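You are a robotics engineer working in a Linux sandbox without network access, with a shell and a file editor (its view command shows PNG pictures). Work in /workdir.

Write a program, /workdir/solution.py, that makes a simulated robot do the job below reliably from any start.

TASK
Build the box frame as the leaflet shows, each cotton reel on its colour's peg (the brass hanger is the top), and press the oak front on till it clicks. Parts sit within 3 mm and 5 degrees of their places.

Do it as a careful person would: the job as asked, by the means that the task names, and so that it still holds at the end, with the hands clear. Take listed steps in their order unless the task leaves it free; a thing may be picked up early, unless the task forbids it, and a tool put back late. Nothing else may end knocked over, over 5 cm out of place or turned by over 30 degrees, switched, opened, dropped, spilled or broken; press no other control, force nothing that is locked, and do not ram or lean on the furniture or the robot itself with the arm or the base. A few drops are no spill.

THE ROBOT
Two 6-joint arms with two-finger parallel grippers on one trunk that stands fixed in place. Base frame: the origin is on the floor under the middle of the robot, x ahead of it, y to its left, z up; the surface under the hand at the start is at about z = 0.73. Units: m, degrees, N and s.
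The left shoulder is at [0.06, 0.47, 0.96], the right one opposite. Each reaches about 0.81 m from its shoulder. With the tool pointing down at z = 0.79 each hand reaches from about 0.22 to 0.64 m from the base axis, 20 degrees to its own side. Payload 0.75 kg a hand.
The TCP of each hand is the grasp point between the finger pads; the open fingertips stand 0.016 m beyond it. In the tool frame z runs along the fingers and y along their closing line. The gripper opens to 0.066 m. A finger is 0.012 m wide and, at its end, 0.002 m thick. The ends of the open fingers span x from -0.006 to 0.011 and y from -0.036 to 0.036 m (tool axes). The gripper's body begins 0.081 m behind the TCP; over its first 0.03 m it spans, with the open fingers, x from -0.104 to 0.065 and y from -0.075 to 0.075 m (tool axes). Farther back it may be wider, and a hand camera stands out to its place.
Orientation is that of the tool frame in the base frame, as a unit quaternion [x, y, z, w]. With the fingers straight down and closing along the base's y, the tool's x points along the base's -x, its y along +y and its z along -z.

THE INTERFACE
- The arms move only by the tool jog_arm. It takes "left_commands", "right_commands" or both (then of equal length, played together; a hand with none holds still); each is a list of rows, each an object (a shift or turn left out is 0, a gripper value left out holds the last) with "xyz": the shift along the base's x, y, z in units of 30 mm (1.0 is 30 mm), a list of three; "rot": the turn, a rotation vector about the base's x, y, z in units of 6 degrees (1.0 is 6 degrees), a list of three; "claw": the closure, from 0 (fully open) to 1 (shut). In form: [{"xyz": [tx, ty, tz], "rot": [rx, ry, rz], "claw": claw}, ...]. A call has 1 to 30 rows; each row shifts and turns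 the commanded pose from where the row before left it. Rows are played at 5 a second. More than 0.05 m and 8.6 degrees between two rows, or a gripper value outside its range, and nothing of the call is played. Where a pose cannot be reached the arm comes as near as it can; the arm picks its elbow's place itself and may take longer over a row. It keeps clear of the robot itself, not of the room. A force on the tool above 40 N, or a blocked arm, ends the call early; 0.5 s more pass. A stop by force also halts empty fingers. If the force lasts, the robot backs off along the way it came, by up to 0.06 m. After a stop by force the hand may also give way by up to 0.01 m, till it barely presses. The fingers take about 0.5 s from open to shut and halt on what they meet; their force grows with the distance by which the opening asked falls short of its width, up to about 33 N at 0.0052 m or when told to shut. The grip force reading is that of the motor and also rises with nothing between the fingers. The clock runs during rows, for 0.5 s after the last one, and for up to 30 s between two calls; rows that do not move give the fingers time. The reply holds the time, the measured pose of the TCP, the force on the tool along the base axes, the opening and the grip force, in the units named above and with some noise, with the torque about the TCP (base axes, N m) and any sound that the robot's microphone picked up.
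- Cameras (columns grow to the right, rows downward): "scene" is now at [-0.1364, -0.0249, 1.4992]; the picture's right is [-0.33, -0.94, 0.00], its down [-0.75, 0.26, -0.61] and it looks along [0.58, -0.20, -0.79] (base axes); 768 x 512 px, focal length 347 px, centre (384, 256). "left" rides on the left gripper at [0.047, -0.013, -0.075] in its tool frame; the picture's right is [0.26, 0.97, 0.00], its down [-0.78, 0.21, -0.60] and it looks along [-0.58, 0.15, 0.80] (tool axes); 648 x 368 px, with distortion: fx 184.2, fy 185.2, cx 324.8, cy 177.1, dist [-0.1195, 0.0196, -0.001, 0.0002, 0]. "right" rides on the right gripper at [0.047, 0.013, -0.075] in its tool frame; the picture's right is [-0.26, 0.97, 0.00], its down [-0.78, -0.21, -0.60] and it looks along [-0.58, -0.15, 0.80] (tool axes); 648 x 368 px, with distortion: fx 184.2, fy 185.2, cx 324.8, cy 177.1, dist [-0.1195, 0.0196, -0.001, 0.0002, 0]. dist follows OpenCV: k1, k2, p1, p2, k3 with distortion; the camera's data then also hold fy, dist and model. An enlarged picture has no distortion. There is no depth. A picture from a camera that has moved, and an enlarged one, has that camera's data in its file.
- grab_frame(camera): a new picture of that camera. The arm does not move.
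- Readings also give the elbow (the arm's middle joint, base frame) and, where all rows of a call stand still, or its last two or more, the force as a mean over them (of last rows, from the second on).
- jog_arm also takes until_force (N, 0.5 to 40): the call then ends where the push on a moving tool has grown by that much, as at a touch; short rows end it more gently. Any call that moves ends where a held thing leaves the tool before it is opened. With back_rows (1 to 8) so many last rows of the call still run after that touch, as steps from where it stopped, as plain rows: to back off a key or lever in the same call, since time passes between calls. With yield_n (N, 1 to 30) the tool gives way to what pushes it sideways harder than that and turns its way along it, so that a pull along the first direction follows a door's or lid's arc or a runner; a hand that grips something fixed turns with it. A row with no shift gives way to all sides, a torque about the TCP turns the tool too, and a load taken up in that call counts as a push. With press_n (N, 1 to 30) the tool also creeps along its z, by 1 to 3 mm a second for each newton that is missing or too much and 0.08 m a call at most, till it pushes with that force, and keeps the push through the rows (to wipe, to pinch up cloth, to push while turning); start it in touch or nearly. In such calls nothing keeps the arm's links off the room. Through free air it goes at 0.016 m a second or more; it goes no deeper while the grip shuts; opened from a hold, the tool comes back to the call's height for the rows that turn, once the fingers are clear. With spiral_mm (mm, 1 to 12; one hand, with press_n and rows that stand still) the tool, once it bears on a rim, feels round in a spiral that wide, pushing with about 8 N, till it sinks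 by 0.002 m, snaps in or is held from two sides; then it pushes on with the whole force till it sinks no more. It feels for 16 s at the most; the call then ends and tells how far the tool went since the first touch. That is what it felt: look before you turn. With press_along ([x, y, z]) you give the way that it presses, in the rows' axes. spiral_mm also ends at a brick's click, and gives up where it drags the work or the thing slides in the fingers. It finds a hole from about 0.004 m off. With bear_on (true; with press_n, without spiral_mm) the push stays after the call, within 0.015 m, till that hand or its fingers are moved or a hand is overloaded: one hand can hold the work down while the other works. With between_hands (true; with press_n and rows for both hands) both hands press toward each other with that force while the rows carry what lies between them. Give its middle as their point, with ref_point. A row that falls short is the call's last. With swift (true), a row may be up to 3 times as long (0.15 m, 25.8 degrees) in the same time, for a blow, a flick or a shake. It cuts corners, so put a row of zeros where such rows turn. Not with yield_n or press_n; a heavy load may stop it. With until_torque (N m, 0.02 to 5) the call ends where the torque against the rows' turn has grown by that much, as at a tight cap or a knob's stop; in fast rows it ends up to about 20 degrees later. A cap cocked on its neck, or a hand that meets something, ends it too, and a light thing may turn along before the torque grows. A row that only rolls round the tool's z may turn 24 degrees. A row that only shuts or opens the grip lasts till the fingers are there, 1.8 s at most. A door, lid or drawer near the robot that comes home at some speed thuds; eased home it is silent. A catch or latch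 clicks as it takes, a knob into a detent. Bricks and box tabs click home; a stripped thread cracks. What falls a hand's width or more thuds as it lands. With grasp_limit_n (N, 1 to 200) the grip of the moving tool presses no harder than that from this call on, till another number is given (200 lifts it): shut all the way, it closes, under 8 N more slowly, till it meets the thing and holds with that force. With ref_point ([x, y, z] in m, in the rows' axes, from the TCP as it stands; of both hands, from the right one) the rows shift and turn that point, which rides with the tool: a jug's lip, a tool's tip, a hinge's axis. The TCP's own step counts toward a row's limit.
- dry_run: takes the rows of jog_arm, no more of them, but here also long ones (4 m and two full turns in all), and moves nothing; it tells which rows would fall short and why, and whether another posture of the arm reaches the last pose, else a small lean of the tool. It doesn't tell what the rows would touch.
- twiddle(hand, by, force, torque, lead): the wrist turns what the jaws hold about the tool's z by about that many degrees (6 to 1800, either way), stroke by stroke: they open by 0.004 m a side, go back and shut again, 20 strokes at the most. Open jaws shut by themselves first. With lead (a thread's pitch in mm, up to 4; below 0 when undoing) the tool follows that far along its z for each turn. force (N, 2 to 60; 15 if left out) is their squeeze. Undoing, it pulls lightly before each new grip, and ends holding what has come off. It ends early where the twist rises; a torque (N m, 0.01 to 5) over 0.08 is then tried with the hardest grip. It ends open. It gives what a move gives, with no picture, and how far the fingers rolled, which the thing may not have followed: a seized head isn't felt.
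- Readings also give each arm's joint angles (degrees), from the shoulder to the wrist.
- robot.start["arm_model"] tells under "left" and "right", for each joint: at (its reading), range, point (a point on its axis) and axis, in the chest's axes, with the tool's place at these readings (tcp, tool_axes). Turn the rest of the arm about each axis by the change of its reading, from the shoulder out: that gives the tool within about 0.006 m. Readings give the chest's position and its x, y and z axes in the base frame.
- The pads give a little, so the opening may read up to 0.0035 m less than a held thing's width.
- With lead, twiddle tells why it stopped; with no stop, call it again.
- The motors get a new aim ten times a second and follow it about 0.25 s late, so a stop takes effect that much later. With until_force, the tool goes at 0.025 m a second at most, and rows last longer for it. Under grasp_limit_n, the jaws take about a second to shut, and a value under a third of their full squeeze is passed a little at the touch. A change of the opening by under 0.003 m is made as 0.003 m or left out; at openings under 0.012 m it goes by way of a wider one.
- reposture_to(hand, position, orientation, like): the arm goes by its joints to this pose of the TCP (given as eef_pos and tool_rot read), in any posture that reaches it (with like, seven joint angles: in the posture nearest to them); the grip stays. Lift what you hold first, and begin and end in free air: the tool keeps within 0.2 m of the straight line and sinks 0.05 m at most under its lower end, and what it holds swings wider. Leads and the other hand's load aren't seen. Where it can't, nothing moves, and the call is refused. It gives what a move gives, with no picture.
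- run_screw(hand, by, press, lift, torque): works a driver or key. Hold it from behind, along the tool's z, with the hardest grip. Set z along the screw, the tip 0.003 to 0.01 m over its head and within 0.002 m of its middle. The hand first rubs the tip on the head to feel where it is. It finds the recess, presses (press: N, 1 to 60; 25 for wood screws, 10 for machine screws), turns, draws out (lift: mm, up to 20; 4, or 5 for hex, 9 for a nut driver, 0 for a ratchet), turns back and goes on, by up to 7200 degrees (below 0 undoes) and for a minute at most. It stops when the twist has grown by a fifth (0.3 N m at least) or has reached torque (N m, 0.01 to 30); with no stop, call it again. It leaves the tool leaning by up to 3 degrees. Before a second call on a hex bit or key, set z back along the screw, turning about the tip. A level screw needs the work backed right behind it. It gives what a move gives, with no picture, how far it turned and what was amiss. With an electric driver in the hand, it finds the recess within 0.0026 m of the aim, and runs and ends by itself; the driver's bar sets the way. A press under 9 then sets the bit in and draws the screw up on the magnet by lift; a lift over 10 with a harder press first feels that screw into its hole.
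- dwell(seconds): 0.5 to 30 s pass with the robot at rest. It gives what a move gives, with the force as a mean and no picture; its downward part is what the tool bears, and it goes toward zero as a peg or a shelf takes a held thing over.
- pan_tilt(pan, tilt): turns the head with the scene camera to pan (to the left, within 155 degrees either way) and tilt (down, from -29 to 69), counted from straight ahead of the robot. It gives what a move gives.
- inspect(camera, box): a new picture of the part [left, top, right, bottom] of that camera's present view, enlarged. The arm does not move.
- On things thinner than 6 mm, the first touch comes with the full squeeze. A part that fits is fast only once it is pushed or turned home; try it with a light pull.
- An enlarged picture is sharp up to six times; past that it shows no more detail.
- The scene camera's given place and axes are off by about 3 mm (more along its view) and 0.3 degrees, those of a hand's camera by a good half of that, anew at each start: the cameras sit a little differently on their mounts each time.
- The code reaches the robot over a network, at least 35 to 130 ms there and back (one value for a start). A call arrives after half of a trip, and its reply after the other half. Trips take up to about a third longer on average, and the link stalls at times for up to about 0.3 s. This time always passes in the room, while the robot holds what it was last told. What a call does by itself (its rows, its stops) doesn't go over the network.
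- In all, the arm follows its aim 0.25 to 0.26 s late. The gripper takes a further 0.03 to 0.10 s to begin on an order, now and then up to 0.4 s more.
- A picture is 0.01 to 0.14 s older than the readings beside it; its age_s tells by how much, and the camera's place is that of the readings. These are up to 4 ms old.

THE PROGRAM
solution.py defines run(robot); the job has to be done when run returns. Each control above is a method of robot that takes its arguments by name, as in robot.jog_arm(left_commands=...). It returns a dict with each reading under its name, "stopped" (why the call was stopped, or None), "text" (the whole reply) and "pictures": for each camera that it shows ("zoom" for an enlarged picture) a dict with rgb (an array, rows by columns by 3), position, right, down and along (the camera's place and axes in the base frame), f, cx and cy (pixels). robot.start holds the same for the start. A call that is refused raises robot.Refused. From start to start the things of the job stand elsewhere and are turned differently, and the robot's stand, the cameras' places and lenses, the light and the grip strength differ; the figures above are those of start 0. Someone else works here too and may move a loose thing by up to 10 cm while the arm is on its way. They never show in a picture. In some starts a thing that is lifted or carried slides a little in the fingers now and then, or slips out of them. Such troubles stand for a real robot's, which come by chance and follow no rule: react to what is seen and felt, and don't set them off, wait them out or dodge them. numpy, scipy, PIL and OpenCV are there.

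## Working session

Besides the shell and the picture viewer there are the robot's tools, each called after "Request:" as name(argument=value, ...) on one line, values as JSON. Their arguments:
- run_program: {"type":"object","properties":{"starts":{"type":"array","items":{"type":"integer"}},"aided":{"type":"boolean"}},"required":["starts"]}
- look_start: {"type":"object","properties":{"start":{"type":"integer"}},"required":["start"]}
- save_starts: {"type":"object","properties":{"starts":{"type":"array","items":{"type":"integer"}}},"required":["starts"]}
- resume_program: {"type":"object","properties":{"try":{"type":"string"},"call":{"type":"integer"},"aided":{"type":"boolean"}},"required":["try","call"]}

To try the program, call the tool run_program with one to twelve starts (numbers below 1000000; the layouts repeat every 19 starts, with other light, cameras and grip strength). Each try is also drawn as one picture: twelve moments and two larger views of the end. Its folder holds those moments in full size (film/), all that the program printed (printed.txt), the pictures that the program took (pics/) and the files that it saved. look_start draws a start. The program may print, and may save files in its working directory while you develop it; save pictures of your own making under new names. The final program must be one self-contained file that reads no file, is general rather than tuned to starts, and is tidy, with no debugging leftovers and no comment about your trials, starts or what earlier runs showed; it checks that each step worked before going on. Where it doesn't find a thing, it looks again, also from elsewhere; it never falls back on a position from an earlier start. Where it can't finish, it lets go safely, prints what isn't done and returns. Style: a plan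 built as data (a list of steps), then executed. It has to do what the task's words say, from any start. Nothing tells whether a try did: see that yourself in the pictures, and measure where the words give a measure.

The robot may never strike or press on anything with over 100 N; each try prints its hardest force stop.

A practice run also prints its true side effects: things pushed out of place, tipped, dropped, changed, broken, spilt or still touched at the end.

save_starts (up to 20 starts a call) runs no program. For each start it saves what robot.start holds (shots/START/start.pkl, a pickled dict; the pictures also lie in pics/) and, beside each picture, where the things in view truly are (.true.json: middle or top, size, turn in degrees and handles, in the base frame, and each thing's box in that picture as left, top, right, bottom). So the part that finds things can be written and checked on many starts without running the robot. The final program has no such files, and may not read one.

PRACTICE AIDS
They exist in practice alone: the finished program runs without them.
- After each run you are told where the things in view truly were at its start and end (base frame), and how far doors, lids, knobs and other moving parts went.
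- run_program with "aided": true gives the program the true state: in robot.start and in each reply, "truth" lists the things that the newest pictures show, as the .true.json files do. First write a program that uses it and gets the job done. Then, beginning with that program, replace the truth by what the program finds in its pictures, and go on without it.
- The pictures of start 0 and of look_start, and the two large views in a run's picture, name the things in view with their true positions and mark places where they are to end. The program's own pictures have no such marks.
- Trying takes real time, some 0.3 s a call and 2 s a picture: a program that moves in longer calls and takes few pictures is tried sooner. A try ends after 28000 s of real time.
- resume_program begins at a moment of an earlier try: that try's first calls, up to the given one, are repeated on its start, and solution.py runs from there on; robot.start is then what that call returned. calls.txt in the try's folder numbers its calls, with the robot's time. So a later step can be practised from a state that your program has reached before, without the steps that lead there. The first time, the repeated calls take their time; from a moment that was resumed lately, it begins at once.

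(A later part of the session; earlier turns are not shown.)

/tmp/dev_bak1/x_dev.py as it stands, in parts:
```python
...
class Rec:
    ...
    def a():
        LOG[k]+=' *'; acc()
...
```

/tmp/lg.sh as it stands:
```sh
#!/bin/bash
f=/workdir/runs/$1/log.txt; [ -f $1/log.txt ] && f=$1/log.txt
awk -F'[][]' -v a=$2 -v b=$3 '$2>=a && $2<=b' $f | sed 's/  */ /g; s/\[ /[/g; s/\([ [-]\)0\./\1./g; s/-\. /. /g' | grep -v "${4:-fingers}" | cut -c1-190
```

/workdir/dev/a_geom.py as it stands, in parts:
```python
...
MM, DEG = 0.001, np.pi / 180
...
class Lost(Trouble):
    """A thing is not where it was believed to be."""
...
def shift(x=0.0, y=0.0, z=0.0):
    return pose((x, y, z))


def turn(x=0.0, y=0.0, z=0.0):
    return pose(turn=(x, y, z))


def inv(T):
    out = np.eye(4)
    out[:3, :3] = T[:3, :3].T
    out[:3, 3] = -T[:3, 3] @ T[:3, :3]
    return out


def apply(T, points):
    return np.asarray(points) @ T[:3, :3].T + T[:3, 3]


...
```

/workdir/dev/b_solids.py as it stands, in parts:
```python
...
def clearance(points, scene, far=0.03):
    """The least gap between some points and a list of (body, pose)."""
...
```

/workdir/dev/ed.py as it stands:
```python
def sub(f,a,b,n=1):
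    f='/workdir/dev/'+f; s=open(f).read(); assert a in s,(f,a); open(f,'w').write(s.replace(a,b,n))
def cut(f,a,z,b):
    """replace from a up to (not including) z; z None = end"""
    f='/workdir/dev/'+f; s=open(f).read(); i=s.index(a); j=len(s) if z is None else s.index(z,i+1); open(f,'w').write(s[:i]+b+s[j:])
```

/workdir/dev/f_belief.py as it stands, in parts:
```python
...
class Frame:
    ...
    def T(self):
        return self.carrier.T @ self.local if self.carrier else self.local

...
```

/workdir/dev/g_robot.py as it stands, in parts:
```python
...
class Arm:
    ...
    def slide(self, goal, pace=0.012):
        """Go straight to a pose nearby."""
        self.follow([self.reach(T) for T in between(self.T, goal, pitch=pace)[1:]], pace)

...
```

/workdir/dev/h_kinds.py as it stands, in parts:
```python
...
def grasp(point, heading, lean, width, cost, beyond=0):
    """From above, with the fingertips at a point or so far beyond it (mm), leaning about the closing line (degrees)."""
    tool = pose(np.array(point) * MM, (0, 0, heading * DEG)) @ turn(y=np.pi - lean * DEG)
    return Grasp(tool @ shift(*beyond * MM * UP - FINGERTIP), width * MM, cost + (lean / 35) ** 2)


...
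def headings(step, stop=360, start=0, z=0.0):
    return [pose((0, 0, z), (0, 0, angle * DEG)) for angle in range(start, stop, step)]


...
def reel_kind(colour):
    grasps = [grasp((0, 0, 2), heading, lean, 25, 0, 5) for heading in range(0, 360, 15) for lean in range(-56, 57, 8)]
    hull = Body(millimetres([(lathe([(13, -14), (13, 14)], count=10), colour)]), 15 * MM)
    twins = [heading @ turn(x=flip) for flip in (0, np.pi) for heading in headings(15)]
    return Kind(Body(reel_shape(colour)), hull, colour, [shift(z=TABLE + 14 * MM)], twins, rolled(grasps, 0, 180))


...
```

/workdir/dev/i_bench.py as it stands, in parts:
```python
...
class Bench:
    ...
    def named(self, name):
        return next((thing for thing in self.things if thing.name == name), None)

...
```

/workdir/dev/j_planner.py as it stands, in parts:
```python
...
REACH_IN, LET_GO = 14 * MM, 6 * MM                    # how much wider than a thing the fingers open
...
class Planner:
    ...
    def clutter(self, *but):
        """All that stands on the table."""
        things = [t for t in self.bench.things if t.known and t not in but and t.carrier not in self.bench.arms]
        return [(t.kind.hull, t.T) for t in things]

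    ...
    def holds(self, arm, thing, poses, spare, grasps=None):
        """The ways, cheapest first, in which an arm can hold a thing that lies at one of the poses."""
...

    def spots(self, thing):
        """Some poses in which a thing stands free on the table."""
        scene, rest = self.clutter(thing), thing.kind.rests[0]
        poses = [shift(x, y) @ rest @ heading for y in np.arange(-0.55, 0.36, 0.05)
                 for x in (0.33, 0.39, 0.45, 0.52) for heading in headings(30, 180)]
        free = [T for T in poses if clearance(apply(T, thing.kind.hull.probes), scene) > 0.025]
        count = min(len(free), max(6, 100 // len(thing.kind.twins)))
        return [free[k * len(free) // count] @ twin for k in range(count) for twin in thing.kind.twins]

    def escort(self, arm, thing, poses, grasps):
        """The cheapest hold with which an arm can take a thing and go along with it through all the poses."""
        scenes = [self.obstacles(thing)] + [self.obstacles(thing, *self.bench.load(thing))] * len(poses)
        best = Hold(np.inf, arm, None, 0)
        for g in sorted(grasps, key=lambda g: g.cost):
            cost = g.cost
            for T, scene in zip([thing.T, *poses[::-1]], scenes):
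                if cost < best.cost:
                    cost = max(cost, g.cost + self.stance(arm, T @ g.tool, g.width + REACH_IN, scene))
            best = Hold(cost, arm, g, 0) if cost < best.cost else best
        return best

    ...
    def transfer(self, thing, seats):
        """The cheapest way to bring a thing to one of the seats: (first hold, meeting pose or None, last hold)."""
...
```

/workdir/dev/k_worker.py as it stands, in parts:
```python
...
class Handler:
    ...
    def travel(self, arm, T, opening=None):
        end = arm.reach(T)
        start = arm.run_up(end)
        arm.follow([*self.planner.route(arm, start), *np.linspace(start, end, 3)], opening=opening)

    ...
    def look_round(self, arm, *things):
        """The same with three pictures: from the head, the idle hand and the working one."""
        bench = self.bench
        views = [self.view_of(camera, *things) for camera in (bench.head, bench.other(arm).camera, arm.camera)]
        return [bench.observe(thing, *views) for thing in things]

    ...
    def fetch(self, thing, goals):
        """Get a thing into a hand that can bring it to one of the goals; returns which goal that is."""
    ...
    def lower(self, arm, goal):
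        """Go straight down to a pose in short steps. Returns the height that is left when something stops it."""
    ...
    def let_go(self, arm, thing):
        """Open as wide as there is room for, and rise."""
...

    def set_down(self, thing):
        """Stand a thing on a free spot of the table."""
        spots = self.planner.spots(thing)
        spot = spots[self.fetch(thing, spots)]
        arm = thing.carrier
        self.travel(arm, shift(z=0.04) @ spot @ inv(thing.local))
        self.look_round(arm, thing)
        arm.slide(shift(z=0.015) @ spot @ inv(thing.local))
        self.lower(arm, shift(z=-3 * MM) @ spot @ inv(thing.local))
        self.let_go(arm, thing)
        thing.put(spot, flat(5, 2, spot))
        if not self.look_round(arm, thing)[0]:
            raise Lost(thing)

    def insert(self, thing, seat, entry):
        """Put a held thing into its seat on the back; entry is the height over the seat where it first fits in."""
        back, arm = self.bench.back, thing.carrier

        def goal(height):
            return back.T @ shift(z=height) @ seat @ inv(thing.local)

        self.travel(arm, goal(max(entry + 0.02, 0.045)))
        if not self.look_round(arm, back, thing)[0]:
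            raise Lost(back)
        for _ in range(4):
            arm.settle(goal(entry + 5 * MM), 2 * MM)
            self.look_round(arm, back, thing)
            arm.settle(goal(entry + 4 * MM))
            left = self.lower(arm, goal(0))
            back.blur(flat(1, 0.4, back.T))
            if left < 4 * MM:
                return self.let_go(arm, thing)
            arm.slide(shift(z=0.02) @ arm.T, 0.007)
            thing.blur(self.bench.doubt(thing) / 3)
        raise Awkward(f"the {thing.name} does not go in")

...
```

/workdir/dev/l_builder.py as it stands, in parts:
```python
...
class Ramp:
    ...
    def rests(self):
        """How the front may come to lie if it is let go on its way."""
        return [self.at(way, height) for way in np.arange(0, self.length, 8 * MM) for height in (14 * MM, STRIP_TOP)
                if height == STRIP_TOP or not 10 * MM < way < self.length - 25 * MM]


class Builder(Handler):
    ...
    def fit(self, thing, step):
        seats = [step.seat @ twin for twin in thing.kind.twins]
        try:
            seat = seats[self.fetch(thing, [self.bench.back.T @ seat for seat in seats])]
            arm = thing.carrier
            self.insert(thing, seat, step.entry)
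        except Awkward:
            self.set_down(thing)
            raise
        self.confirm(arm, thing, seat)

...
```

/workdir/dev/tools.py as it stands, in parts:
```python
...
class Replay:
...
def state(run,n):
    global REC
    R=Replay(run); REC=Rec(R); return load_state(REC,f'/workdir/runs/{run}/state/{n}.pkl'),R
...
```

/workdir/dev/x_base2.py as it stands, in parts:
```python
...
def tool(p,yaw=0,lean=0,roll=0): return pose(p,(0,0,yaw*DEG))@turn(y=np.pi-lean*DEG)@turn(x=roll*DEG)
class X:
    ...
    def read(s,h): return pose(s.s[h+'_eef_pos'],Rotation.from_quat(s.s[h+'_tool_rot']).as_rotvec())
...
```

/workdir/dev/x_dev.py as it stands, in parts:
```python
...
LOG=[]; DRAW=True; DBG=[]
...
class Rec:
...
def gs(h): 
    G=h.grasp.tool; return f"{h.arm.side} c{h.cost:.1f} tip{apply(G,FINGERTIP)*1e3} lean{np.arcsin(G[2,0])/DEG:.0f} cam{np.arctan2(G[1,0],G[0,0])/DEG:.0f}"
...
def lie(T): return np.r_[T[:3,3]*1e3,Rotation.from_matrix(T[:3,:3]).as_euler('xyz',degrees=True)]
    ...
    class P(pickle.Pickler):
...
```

Request:
run_program(starts=[20,21,27,34,36,38], aided=true)

```text
start 20: the program ran to its end; ended at 158 s after 82 calls; force stops 0; side effects: none; picture: runs/033_start20/film.png
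truly, at the start (base frame, m): box frame back middle [0.447, -0.05, 0.749], turned -89.0 degrees; long lining strip middle [0.582, 0.135, 0.757], turned -12.0 degrees; long lining strip middle [0.59, 0.17, 0.757], turned -12.0 degrees; short lining strip middle [0.597, 0.205, 0.757], turned -12.0 degrees; short lining strip middle [0.605, 0.24, 0.757], turned -12.0 degrees; long divider middle [0.612, 0.275, 0.752], turned -12.0 degrees; long divider middle [0.62, 0.31, 0.752], turned -12.0 degrees; short divider middle [0.628, 0.346, 0.752], turned -12.0 degrees; short divider middle [0.635, 0.381, 0.752], turned -12.0 degrees; red cotton reel middle [0.394, -0.506, 0.744], turned -55.0 degrees; orange cotton reel middle [0.404, -0.385, 0.744], turned -86.0 degrees; yellow cotton reel middle [0.489, -0.228, 0.744], turned -99.0 degrees; green cotton reel middle [0.413, -0.446, 0.744], turned -94.0 degrees; blue cotton reel middle [0.37, -0.215, 0.744], turned -85.0 degrees; purple cotton reel middle [0.409, -0.262, 0.744], turned 156.0 degrees; pink cotton reel middle [0.358, -0.261, 0.744], turned -102.0 degrees
truly, at the end (base frame, m): box frame back middle [0.447, -0.05, 0.749], turned -89.0 degrees; long lining strip middle [0.582, 0.135, 0.757], turned -12.0 degrees; long lining strip middle [0.59, 0.17, 0.757], turned -12.0 degrees; short lining strip middle [0.597, 0.205, 0.757], turned -12.0 degrees; short lining strip middle [0.605, 0.24, 0.757], turned -12.0 degrees; long divider middle [0.612, 0.275, 0.752], turned -12.0 degrees; long divider middle [0.62, 0.31, 0.752], turned -12.0 degrees; short divider middle [0.628, 0.346, 0.752], turned -12.0 degrees; short divider middle [0.635, 0.381, 0.752], turned -12.0 degrees; red cotton reel middle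 [0.486, 0.016, 0.764], turned 78.0 degrees; orange cotton reel middle [0.526, -0.235, 0.742], turned -107.0 degrees; yellow cotton reel middle [0.489, -0.223, 0.744], turned -93.0 degrees; green cotton reel middle [0.413, -0.446, 0.744], turned -94.0 degrees; blue cotton reel middle [0.37, -0.215, 0.744], turned -85.0 degrees; purple cotton reel middle [0.409, -0.262, 0.744], turned 156.0 degrees; pink cotton reel middle [0.358, -0.261, 0.744], turned -102.0 degrees
73 DROP orange reel
74 TROUBLE step 3 Trouble the held thing left the tool fit insert travel follow advance send let_fall
82 TROUBLE step 3 Awkward no grasp brings the orange reel to its place fit set_down fetch g transfer
82 TROUBLE step 3 Awkward no grasp brings the orange reel to its place fit set_down fetch g transfer
82 TROUBLE step 3 Awkward no grasp brings the orange reel to its place fit set_down fetch g transfer
82 TROUBLE step 3 Awkward no grasp brings the orange reel to its place fit set_down fetch g transfer
82 TROUBLE step 3 Awkward no grasp brings the orange reel to its place fit set_down fetch g transfer
82 TROUBLE step 3 Awkward no grasp brings the orange reel to its place fit set_down fetch g transfer
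Stopped: no grasp brings the orange reel to its place. Not done: fit the orange reel, fit the yellow reel, fit the green reel, fit the blue reel, fit the purple reel, fit the pink reel, fit the black reel, fit the white reel, pull in the back, fit the top lining, fit the bottom lining, fit the left lining, fit the right lining, fit the upper long divider, fit the lower long divider, fit the left short divider, fit the right short divider, line up the oak front, draw on the oak front, press the oak front, check the oak front.
calls 82 real 239 cpu 70

start 21: the program ran to its end; ended at 2410 s after 542 calls; force stops 0; side effects: none; picture: runs/033_start21/film.png
truly, at the start (base frame, m): box frame back middle [0.46, -0.077, 0.749], turned 92.0 degrees; long lining strip middle [0.497, 0.111, 0.757], turned -5.0 degrees; long lining strip middle [0.499, 0.147, 0.757], turned -5.0 degrees; short lining strip middle [0.502, 0.183, 0.757], turned -5.0 degrees; short lining strip middle [0.505, 0.219, 0.757], turned -5.0 degrees; long divider middle [0.508, 0.255, 0.752], turned -5.0 degrees; long divider middle [0.511, 0.291, 0.752], turned -5.0 degrees; short divider middle [0.514, 0.327, 0.752], turned -5.0 degrees; short divider middle [0.516, 0.363, 0.752], turned -5.0 degrees; red cotton reel middle [0.417, -0.517, 0.744], turned -123.0 degrees; orange cotton reel middle [0.409, -0.364, 0.744], turned -101.0 degrees; yellow cotton reel middle [0.349, -0.304, 0.744], turned -94.0 degrees; green cotton reel middle [0.357, -0.471, 0.744], turned -117.0 degrees; blue cotton reel middle [0.347, -0.256, 0.744], turned -108.0 degrees; purple cotton reel middle [0.41, -0.26, 0.744], turned -88.0 degrees; pink cotton reel middle [0.419, -0.418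, 0.744], turned -82.0 degrees
truly, at the end (base frame, m): box frame back middle [0.46, -0.077, 0.749], turned 92.0 degrees; long lining strip middle [0.497, 0.111, 0.757], turned -5.0 degrees; long lining strip middle [0.499, 0.147, 0.757], turned -5.0 degrees; short lining strip middle [0.502, 0.183, 0.757], turned -5.0 degrees; short lining strip middle [0.505, 0.219, 0.757], turned -5.0 degrees; long divider middle [0.508, 0.255, 0.752], turned -5.0 degrees; long divider middle [0.511, 0.291, 0.752], turned -5.0 degrees; short divider middle [0.514, 0.327, 0.752], turned -5.0 degrees; short divider middle [0.516, 0.363, 0.752], turned -5.0 degrees; red cotton reel middle [0.421, -0.143, 0.764], turned 7.0 degrees; orange cotton reel middle [0.419, -0.078, 0.764], turned 20.0 degrees; yellow cotton reel middle [0.417, -0.013, 0.764], turned 41.0 degrees; green cotton reel middle [0.475, -0.142, 0.764], turned -53.0 degrees; blue cotton reel middle [0.028, -0.159, 0.058], turned -86.0 degrees; purple cotton reel middle [0.41, -0.26, 0.744], turned -88.0 degrees; pink cotton reel middle [0.419, -0.418, 0.744], turned -82.0 degrees
151 DROP blue reel
152 TROUBLE step 6 Trouble the held thing left the tool fit insert travel follow advance send let_fall
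209 TROUBLE step 6 Lost the blue reel is not where it was g recover seek_fallen
264 TROUBLE step 6 Lost the blue reel is not where it was g recover seek_fallen
319 TROUBLE step 6 Lost the blue reel is not where it was g recover seek_fallen
374 TROUBLE step 6 Lost the blue reel is not where it was g recover seek_fallen
429 TROUBLE step 6 Lost the blue reel is not where it was g recover seek_fallen
484 TROUBLE step 6 Lost the blue reel is not where it was g recover seek_fallen
Stopped: the blue reel is not where it was. Not done: fit the blue reel, fit the purple reel, fit the pink reel, fit the black reel, fit the white reel, pull in the back, fit the top lining, fit the bottom lining, fit the left lining, fit the right lining, fit the upper long divider, fit the lower long divider, fit the left short divider, fit the right short divider, line up the oak front, draw on the oak front, press the oak front, check the oak front.
calls 542 real 3665 cpu 2036

start 27: the program ran to its end; ended at 1723 s after 892 calls; force stops 1, the hardest at 49 N; side effects: none; picture: runs/033_start27/film.png
truly, at the start (base frame, m): box frame back middle [0.492, -0.109, 0.749], turned -173.0 degrees; long lining strip middle [0.429, 0.105, 0.757], turned 16.0 degrees; long lining strip middle [0.419, 0.139, 0.757], turned 16.0 degrees; short lining strip middle [0.409, 0.174, 0.757], turned 16.0 degrees; short lining strip middle [0.399, 0.209, 0.757], turned 16.0 degrees; long divider middle [0.389, 0.243, 0.752], turned 16.0 degrees; long divider middle [0.379, 0.278, 0.752], turned 16.0 degrees; short divider middle [0.369, 0.312, 0.752], turned 16.0 degrees; short divider middle [0.359, 0.347, 0.752], turned 16.0 degrees; red cotton reel middle [0.354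, -0.549, 0.744], turned 50.0 degrees; orange cotton reel middle [0.358, -0.424, 0.744], turned 165.0 degrees; yellow cotton reel middle [0.28, -0.35, 0.744], turned -95.0 degrees; green cotton reel middle [0.288, -0.518, 0.744], turned -112.0 degrees; blue cotton reel middle [0.299, -0.231, 0.744], turned -121.0 degrees; purple cotton reel middle [0.341, -0.285, 0.744], turned -77.0 degrees; pink cotton reel middle [0.304, -0.398, 0.744], turned -80.0 degrees
truly, at the end (base frame, m): box frame back middle [0.422, -0.177, 0.749], turned -173.0 degrees; long lining strip middle [0.431, -0.247, 0.761], turned -173.0 degrees; long lining strip middle [0.41, -0.08, 0.761], turned -173.0 degrees; short lining strip middle [0.518, -0.151, 0.761], turned 97.0 degrees; short lining strip middle [0.322, -0.176, 0.761], turned 97.0 degrees; long divider middle [0.424, -0.191, 0.766], turned 7.0 degrees; long divider middle [0.417, -0.137, 0.766], turned 7.0 degrees; short divider middle [0.453, -0.16, 0.766], turned 97.0 degrees; short divider middle [0.388, -0.168, 0.766], turned 97.0 degrees; red cotton reel middle [0.491, -0.209, 0.764], turned -46.0 degrees; orange cotton reel middle [0.427, -0.217, 0.764], turned 137.0 degrees; yellow cotton reel middle [0.363, -0.226, 0.764], turned -104.0 degrees; green cotton reel middle [0.484, -0.155, 0.764], turned 105.0 degrees; blue cotton reel middle [0.42, -0.163, 0.764], turned 75.0 degrees; purple cotton reel middle [0.356, -0.171, 0.764], turned -176.0 degrees; pink cotton reel middle [0.478, -0.1, 0.764], turned 61.0 degrees
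160 DROP blue reel
161 TROUBLE step 6 Trouble the held thing left the tool fit insert travel follow advance send let_fall
243 DROP pink reel
244 TROUBLE step 8 Trouble the held thing left the tool fit insert travel follow advance send let_fall
474 DROP right lining
475 TROUBLE step 15 Trouble the held thing left the tool fit insert travel follow advance send let_fall
523 DROP upper long divider
524 TROUBLE step 16 Trouble the held thing left the tool fit fetch hand_over travel follow advance send let_fall
570 TROUBLE step 16 Trouble the right hand cannot reach that far fit insert g g lower slide reach
583 TROUBLE step 16 Trouble the right arm was stopped: stopped in row 1 (right hand): the force on the tool passed its fit set_down let_go g grip send send
The box frame is built, and its front has clicked home.
calls 892 real 2298 cpu 482

start 34: the program ran to its end; ended at 110 s after 50 calls; force stops 0; side effects: none; picture: runs/033_start34/film.png
truly, at the start (base frame, m): box frame back middle [0.445, -0.079, 0.749], turned -94.0 degrees; long lining strip middle [0.327, 0.118, 0.757], turned -6.0 degrees; long lining strip middle [0.331, 0.154, 0.757], turned -6.0 degrees; short lining strip middle [0.334, 0.189, 0.757], turned -6.0 degrees; short lining strip middle [0.338, 0.225, 0.757], turned -6.0 degrees; long divider middle [0.341, 0.261, 0.752], turned -6.0 degrees; long divider middle [0.345, 0.297, 0.752], turned -6.0 degrees; short divider middle [0.349, 0.333, 0.752], turned -6.0 degrees; short divider middle [0.352, 0.368, 0.752], turned -6.0 degrees; red cotton reel middle [0.256, -0.462, 0.744], turned -82.0 degrees; orange cotton reel middle [0.311, -0.377, 0.744], turned -90.0 degrees; yellow cotton reel middle [0.241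, -0.287, 0.744], turned -96.0 degrees; green cotton reel middle [0.301, -0.42, 0.744], turned -84.0 degrees; blue cotton reel middle [0.242, -0.172, 0.744], turned -83.0 degrees; purple cotton reel middle [0.294, -0.253, 0.744], turned -78.0 degrees; pink cotton reel middle [0.262, -0.367, 0.744], turned -96.0 degrees
truly, at the end (base frame, m): box frame back middle [0.445, -0.079, 0.749], turned -94.0 degrees; long lining strip middle [0.327, 0.118, 0.757], turned -6.0 degrees; long lining strip middle [0.331, 0.154, 0.757], turned -6.0 degrees; short lining strip middle [0.334, 0.189, 0.757], turned -6.0 degrees; short lining strip middle [0.338, 0.225, 0.757], turned -6.0 degrees; long divider middle [0.341, 0.261, 0.752], turned -6.0 degrees; long divider middle [0.345, 0.297, 0.752], turned -6.0 degrees; short divider middle [0.349, 0.333, 0.752], turned -6.0 degrees; short divider middle [0.352, 0.368, 0.752], turned -6.0 degrees; red cotton reel middle [0.587, -0.138, 0.742], turned -109.0 degrees; orange cotton reel middle [0.311, -0.377, 0.744], turned -90.0 degrees; yellow cotton reel middle [0.241, -0.287, 0.744], turned -96.0 degrees; green cotton reel middle [0.301, -0.42, 0.744], turned -84.0 degrees; blue cotton reel middle [0.242, -0.172, 0.744], turned -83.0 degrees; purple cotton reel middle [0.294, -0.253, 0.744], turned -78.0 degrees; pink cotton reel middle [0.262, -0.367, 0.744], turned -96.0 degrees
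41 DROP red reel
42 TROUBLE step 2 Trouble the held thing left the tool fit insert travel follow advance send let_fall
50 TROUBLE step 2 Awkward no grasp brings the red reel to its place fit set_down fetch g transfer
50 TROUBLE step 2 Awkward no grasp brings the red reel to its place fit set_down fetch g transfer
50 TROUBLE step 2 Awkward no grasp brings the red reel to its place fit set_down fetch g transfer
50 TROUBLE step 2 Awkward no grasp brings the red reel to its place fit set_down fetch g transfer
50 TROUBLE step 2 Awkward no grasp brings the red reel to its place fit set_down fetch g transfer
50 TROUBLE step 2 Awkward no grasp brings the red reel to its place fit set_down fetch g transfer
Stopped: no grasp brings the red reel to its place. Not done: fit the red reel, fit the orange reel, fit the yellow reel, fit the green reel, fit the blue reel, fit the purple reel, fit the pink reel, fit the black reel, fit the white reel, pull in the back, fit the top lining, fit the bottom lining, fit the left lining, fit the right lining, fit the upper long divider, fit the lower long divider, fit the left short divider, fit the right short divider, line up the oak front, draw on the oak front, press the oak front, check the oak front.
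calls 50 real 206 cpu 66

start 36: the program ran to its end; ended at 368 s after 227 calls; force stops 0; side effects: none; picture: runs/033_start36/film.png
truly, at the start (base frame, m): box frame back middle [0.475, -0.182, 0.749], turned -97.0 degrees; long lining strip middle [0.486, -0.002, 0.757], turned -3.0 degrees; long lining strip middle [0.488, 0.034, 0.757], turned -3.0 degrees; short lining strip middle [0.49, 0.07, 0.757], turned -3.0 degrees; short lining strip middle [0.492, 0.106, 0.757], turned -3.0 degrees; long divider middle [0.494, 0.142, 0.752], turned -3.0 degrees; long divider middle [0.496, 0.178, 0.752], turned -3.0 degrees; short divider middle [0.498, 0.214, 0.752], turned -3.0 degrees; short divider middle [0.5, 0.25, 0.752], turned -3.0 degrees; red cotton reel middle [0.312, -0.561, 0.744], turned 37.0 degrees; orange cotton reel middle [0.366, -0.479, 0.744], turned -131.0 degrees; yellow cotton reel middle [0.306, -0.374, 0.744], turned -81.0 degrees; green cotton reel middle [0.363, -0.548, 0.744], turned -90.0 degrees; blue cotton reel middle [0.288, -0.209, 0.744], turned 160.0 degrees; purple cotton reel middle [0.307, -0.313, 0.744], turned -105.0 degrees; pink cotton reel middle [0.282, -0.431, 0.744], turned -102.0 degrees
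truly, at the end (base frame, m): box frame back middle [0.476, -0.182, 0.749], turned -97.0 degrees; long lining strip middle [0.486, -0.002, 0.757], turned -3.0 degrees; long lining strip middle [0.488, 0.034, 0.757], turned -3.0 degrees; short lining strip middle [0.49, 0.07, 0.757], turned -3.0 degrees; short lining strip middle [0.492, 0.106, 0.757], turned -3.0 degrees; long divider middle [0.494, 0.142, 0.752], turned -3.0 degrees; long divider middle [0.496, 0.178, 0.752], turned -3.0 degrees; short divider middle [0.498, 0.214, 0.752], turned -3.0 degrees; short divider middle [0.5, 0.25, 0.752], turned -3.0 degrees; red cotton reel middle [0.524, -0.122, 0.764], turned -135.0 degrees; orange cotton reel middle [0.516, -0.187, 0.764], turned -152.0 degrees; yellow cotton reel middle [0.507, -0.251, 0.764], turned -75.0 degrees; green cotton reel middle [0.469, -0.115, 0.764], turned -7.0 degrees; blue cotton reel middle [0.461, -0.18, 0.764], turned -134.0 degrees; purple cotton reel middle [0.453, -0.244, 0.764], turned -112.0 degrees; pink cotton reel middle [0.347, -0.389, 0.742], turned -69.0 degrees
145 DROP blue reel
146 TROUBLE step 6 Trouble the held thing left the tool fit insert travel follow advance send let_fall
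218 DROP pink reel
219 TROUBLE step 8 Trouble the held thing left the tool fit insert travel follow advance send let_fall
227 TROUBLE step 8 Awkward no grasp brings the pink reel to its place fit set_down fetch g transfer
227 TROUBLE step 8 Awkward no grasp brings the pink reel to its place fit set_down fetch g transfer
227 TROUBLE step 8 Awkward no grasp brings the pink reel to its place fit set_down fetch g transfer
227 TROUBLE step 8 Awkward no grasp brings the pink reel to its place fit set_down fetch g transfer
227 TROUBLE step 8 Awkward no grasp brings the pink reel to its place fit set_down fetch g transfer
227 TROUBLE step 8 Awkward no grasp brings the pink reel to its place fit set_down fetch g transfer
Stopped: no grasp brings the pink reel to its place. Not done: fit the pink reel, fit the black reel, fit the white reel, pull in the back, fit the top lining, fit the bottom lining, fit the left lining, fit the right lining, fit the upper long divider, fit the lower long divider, fit the left short divider, fit the right short divider, line up the oak front, draw on the oak front, press the oak front, check the oak front.
calls 227 real 494 cpu 117

start 38: the program ran to its end; ended at 1386 s after 780 calls; force stops 0; side effects: none; picture: runs/033_start38/film.png
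truly, at the start (base frame, m): box frame back middle [0.356, -0.127, 0.749], turned -94.0 degrees; long lining strip middle [0.426, 0.07, 0.757], turned -3.0 degrees; long lining strip middle [0.429, 0.106, 0.757], turned -3.0 degrees; short lining strip middle [0.431, 0.142, 0.757], turned -3.0 degrees; short lining strip middle [0.433, 0.178, 0.757], turned -3.0 degrees; long divider middle [0.435, 0.214, 0.752], turned -3.0 degrees; long divider middle [0.437, 0.25, 0.752], turned -3.0 degrees; short divider middle [0.439, 0.285, 0.752], turned -3.0 degrees; short divider middle [0.442, 0.321, 0.752], turned -3.0 degrees; red cotton reel middle [0.352, -0.586, 0.744], turned -100.0 degrees; orange cotton reel middle [0.302, -0.423, 0.744], turned -105.0 degrees; yellow cotton reel middle [0.254, -0.362, 0.744], turned -87.0 degrees; green cotton reel middle [0.307, -0.526, 0.744], turned -154.0 degrees; blue cotton reel middle [0.25, -0.314, 0.744], turned -90.0 degrees; purple cotton reel middle [0.307, -0.288, 0.744], turned -14.0 degrees; pink cotton reel middle [0.229, -0.415, 0.744], turned -89.0 degrees
truly, at the end (base frame, m): box frame back middle [0.435, -0.161, 0.749], turned -94.0 degrees; long lining strip middle [0.505, -0.165, 0.761], turned -94.0 degrees; long lining strip middle [0.337, -0.155, 0.761], turned -94.0 degrees; short lining strip middle [0.428, -0.061, 0.761], turned 176.0 degrees; short lining strip middle [0.415, -0.259, 0.761], turned 176.0 degrees; long divider middle [0.449, -0.162, 0.766], turned 86.0 degrees; long divider middle [0.394, -0.159, 0.766], turned 86.0 degrees; short divider middle [0.424, -0.128, 0.766], turned -4.0 degrees; short divider middle [0.419, -0.193, 0.766], turned 176.0 degrees; red cotton reel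 middle [0.479, -0.099, 0.764], turned -148.0 degrees; orange cotton reel middle [0.475, -0.164, 0.764], turned -90.0 degrees; yellow cotton reel middle [0.471, -0.228, 0.764], turned -47.0 degrees; green cotton reel middle [0.425, -0.095, 0.764], turned -98.0 degrees; blue cotton reel middle [0.421, -0.16, 0.764], turned -54.0 degrees; purple cotton reel middle [0.417, -0.225, 0.764], turned 20.0 degrees; pink cotton reel middle [0.37, -0.091, 0.764], turned -33.0 degrees
67 DROP orange reel
68 TROUBLE step 3 Trouble the held thing left the tool fit insert travel follow advance send let_fall
275 DROP white reel
276 TROUBLE step 10 Trouble the held thing left the tool fit insert travel follow advance send let_fall
360 DROP bottom lining
361 TROUBLE step 13 Trouble the held thing left the tool fit insert g <lambda> let_fall
492 DROP lower long divider
493 TROUBLE step 17 Trouble the held thing left the tool fit insert travel follow advance send let_fall
The box frame is built, and its front has clicked home.
calls 780 real 1957 cpu 438
```

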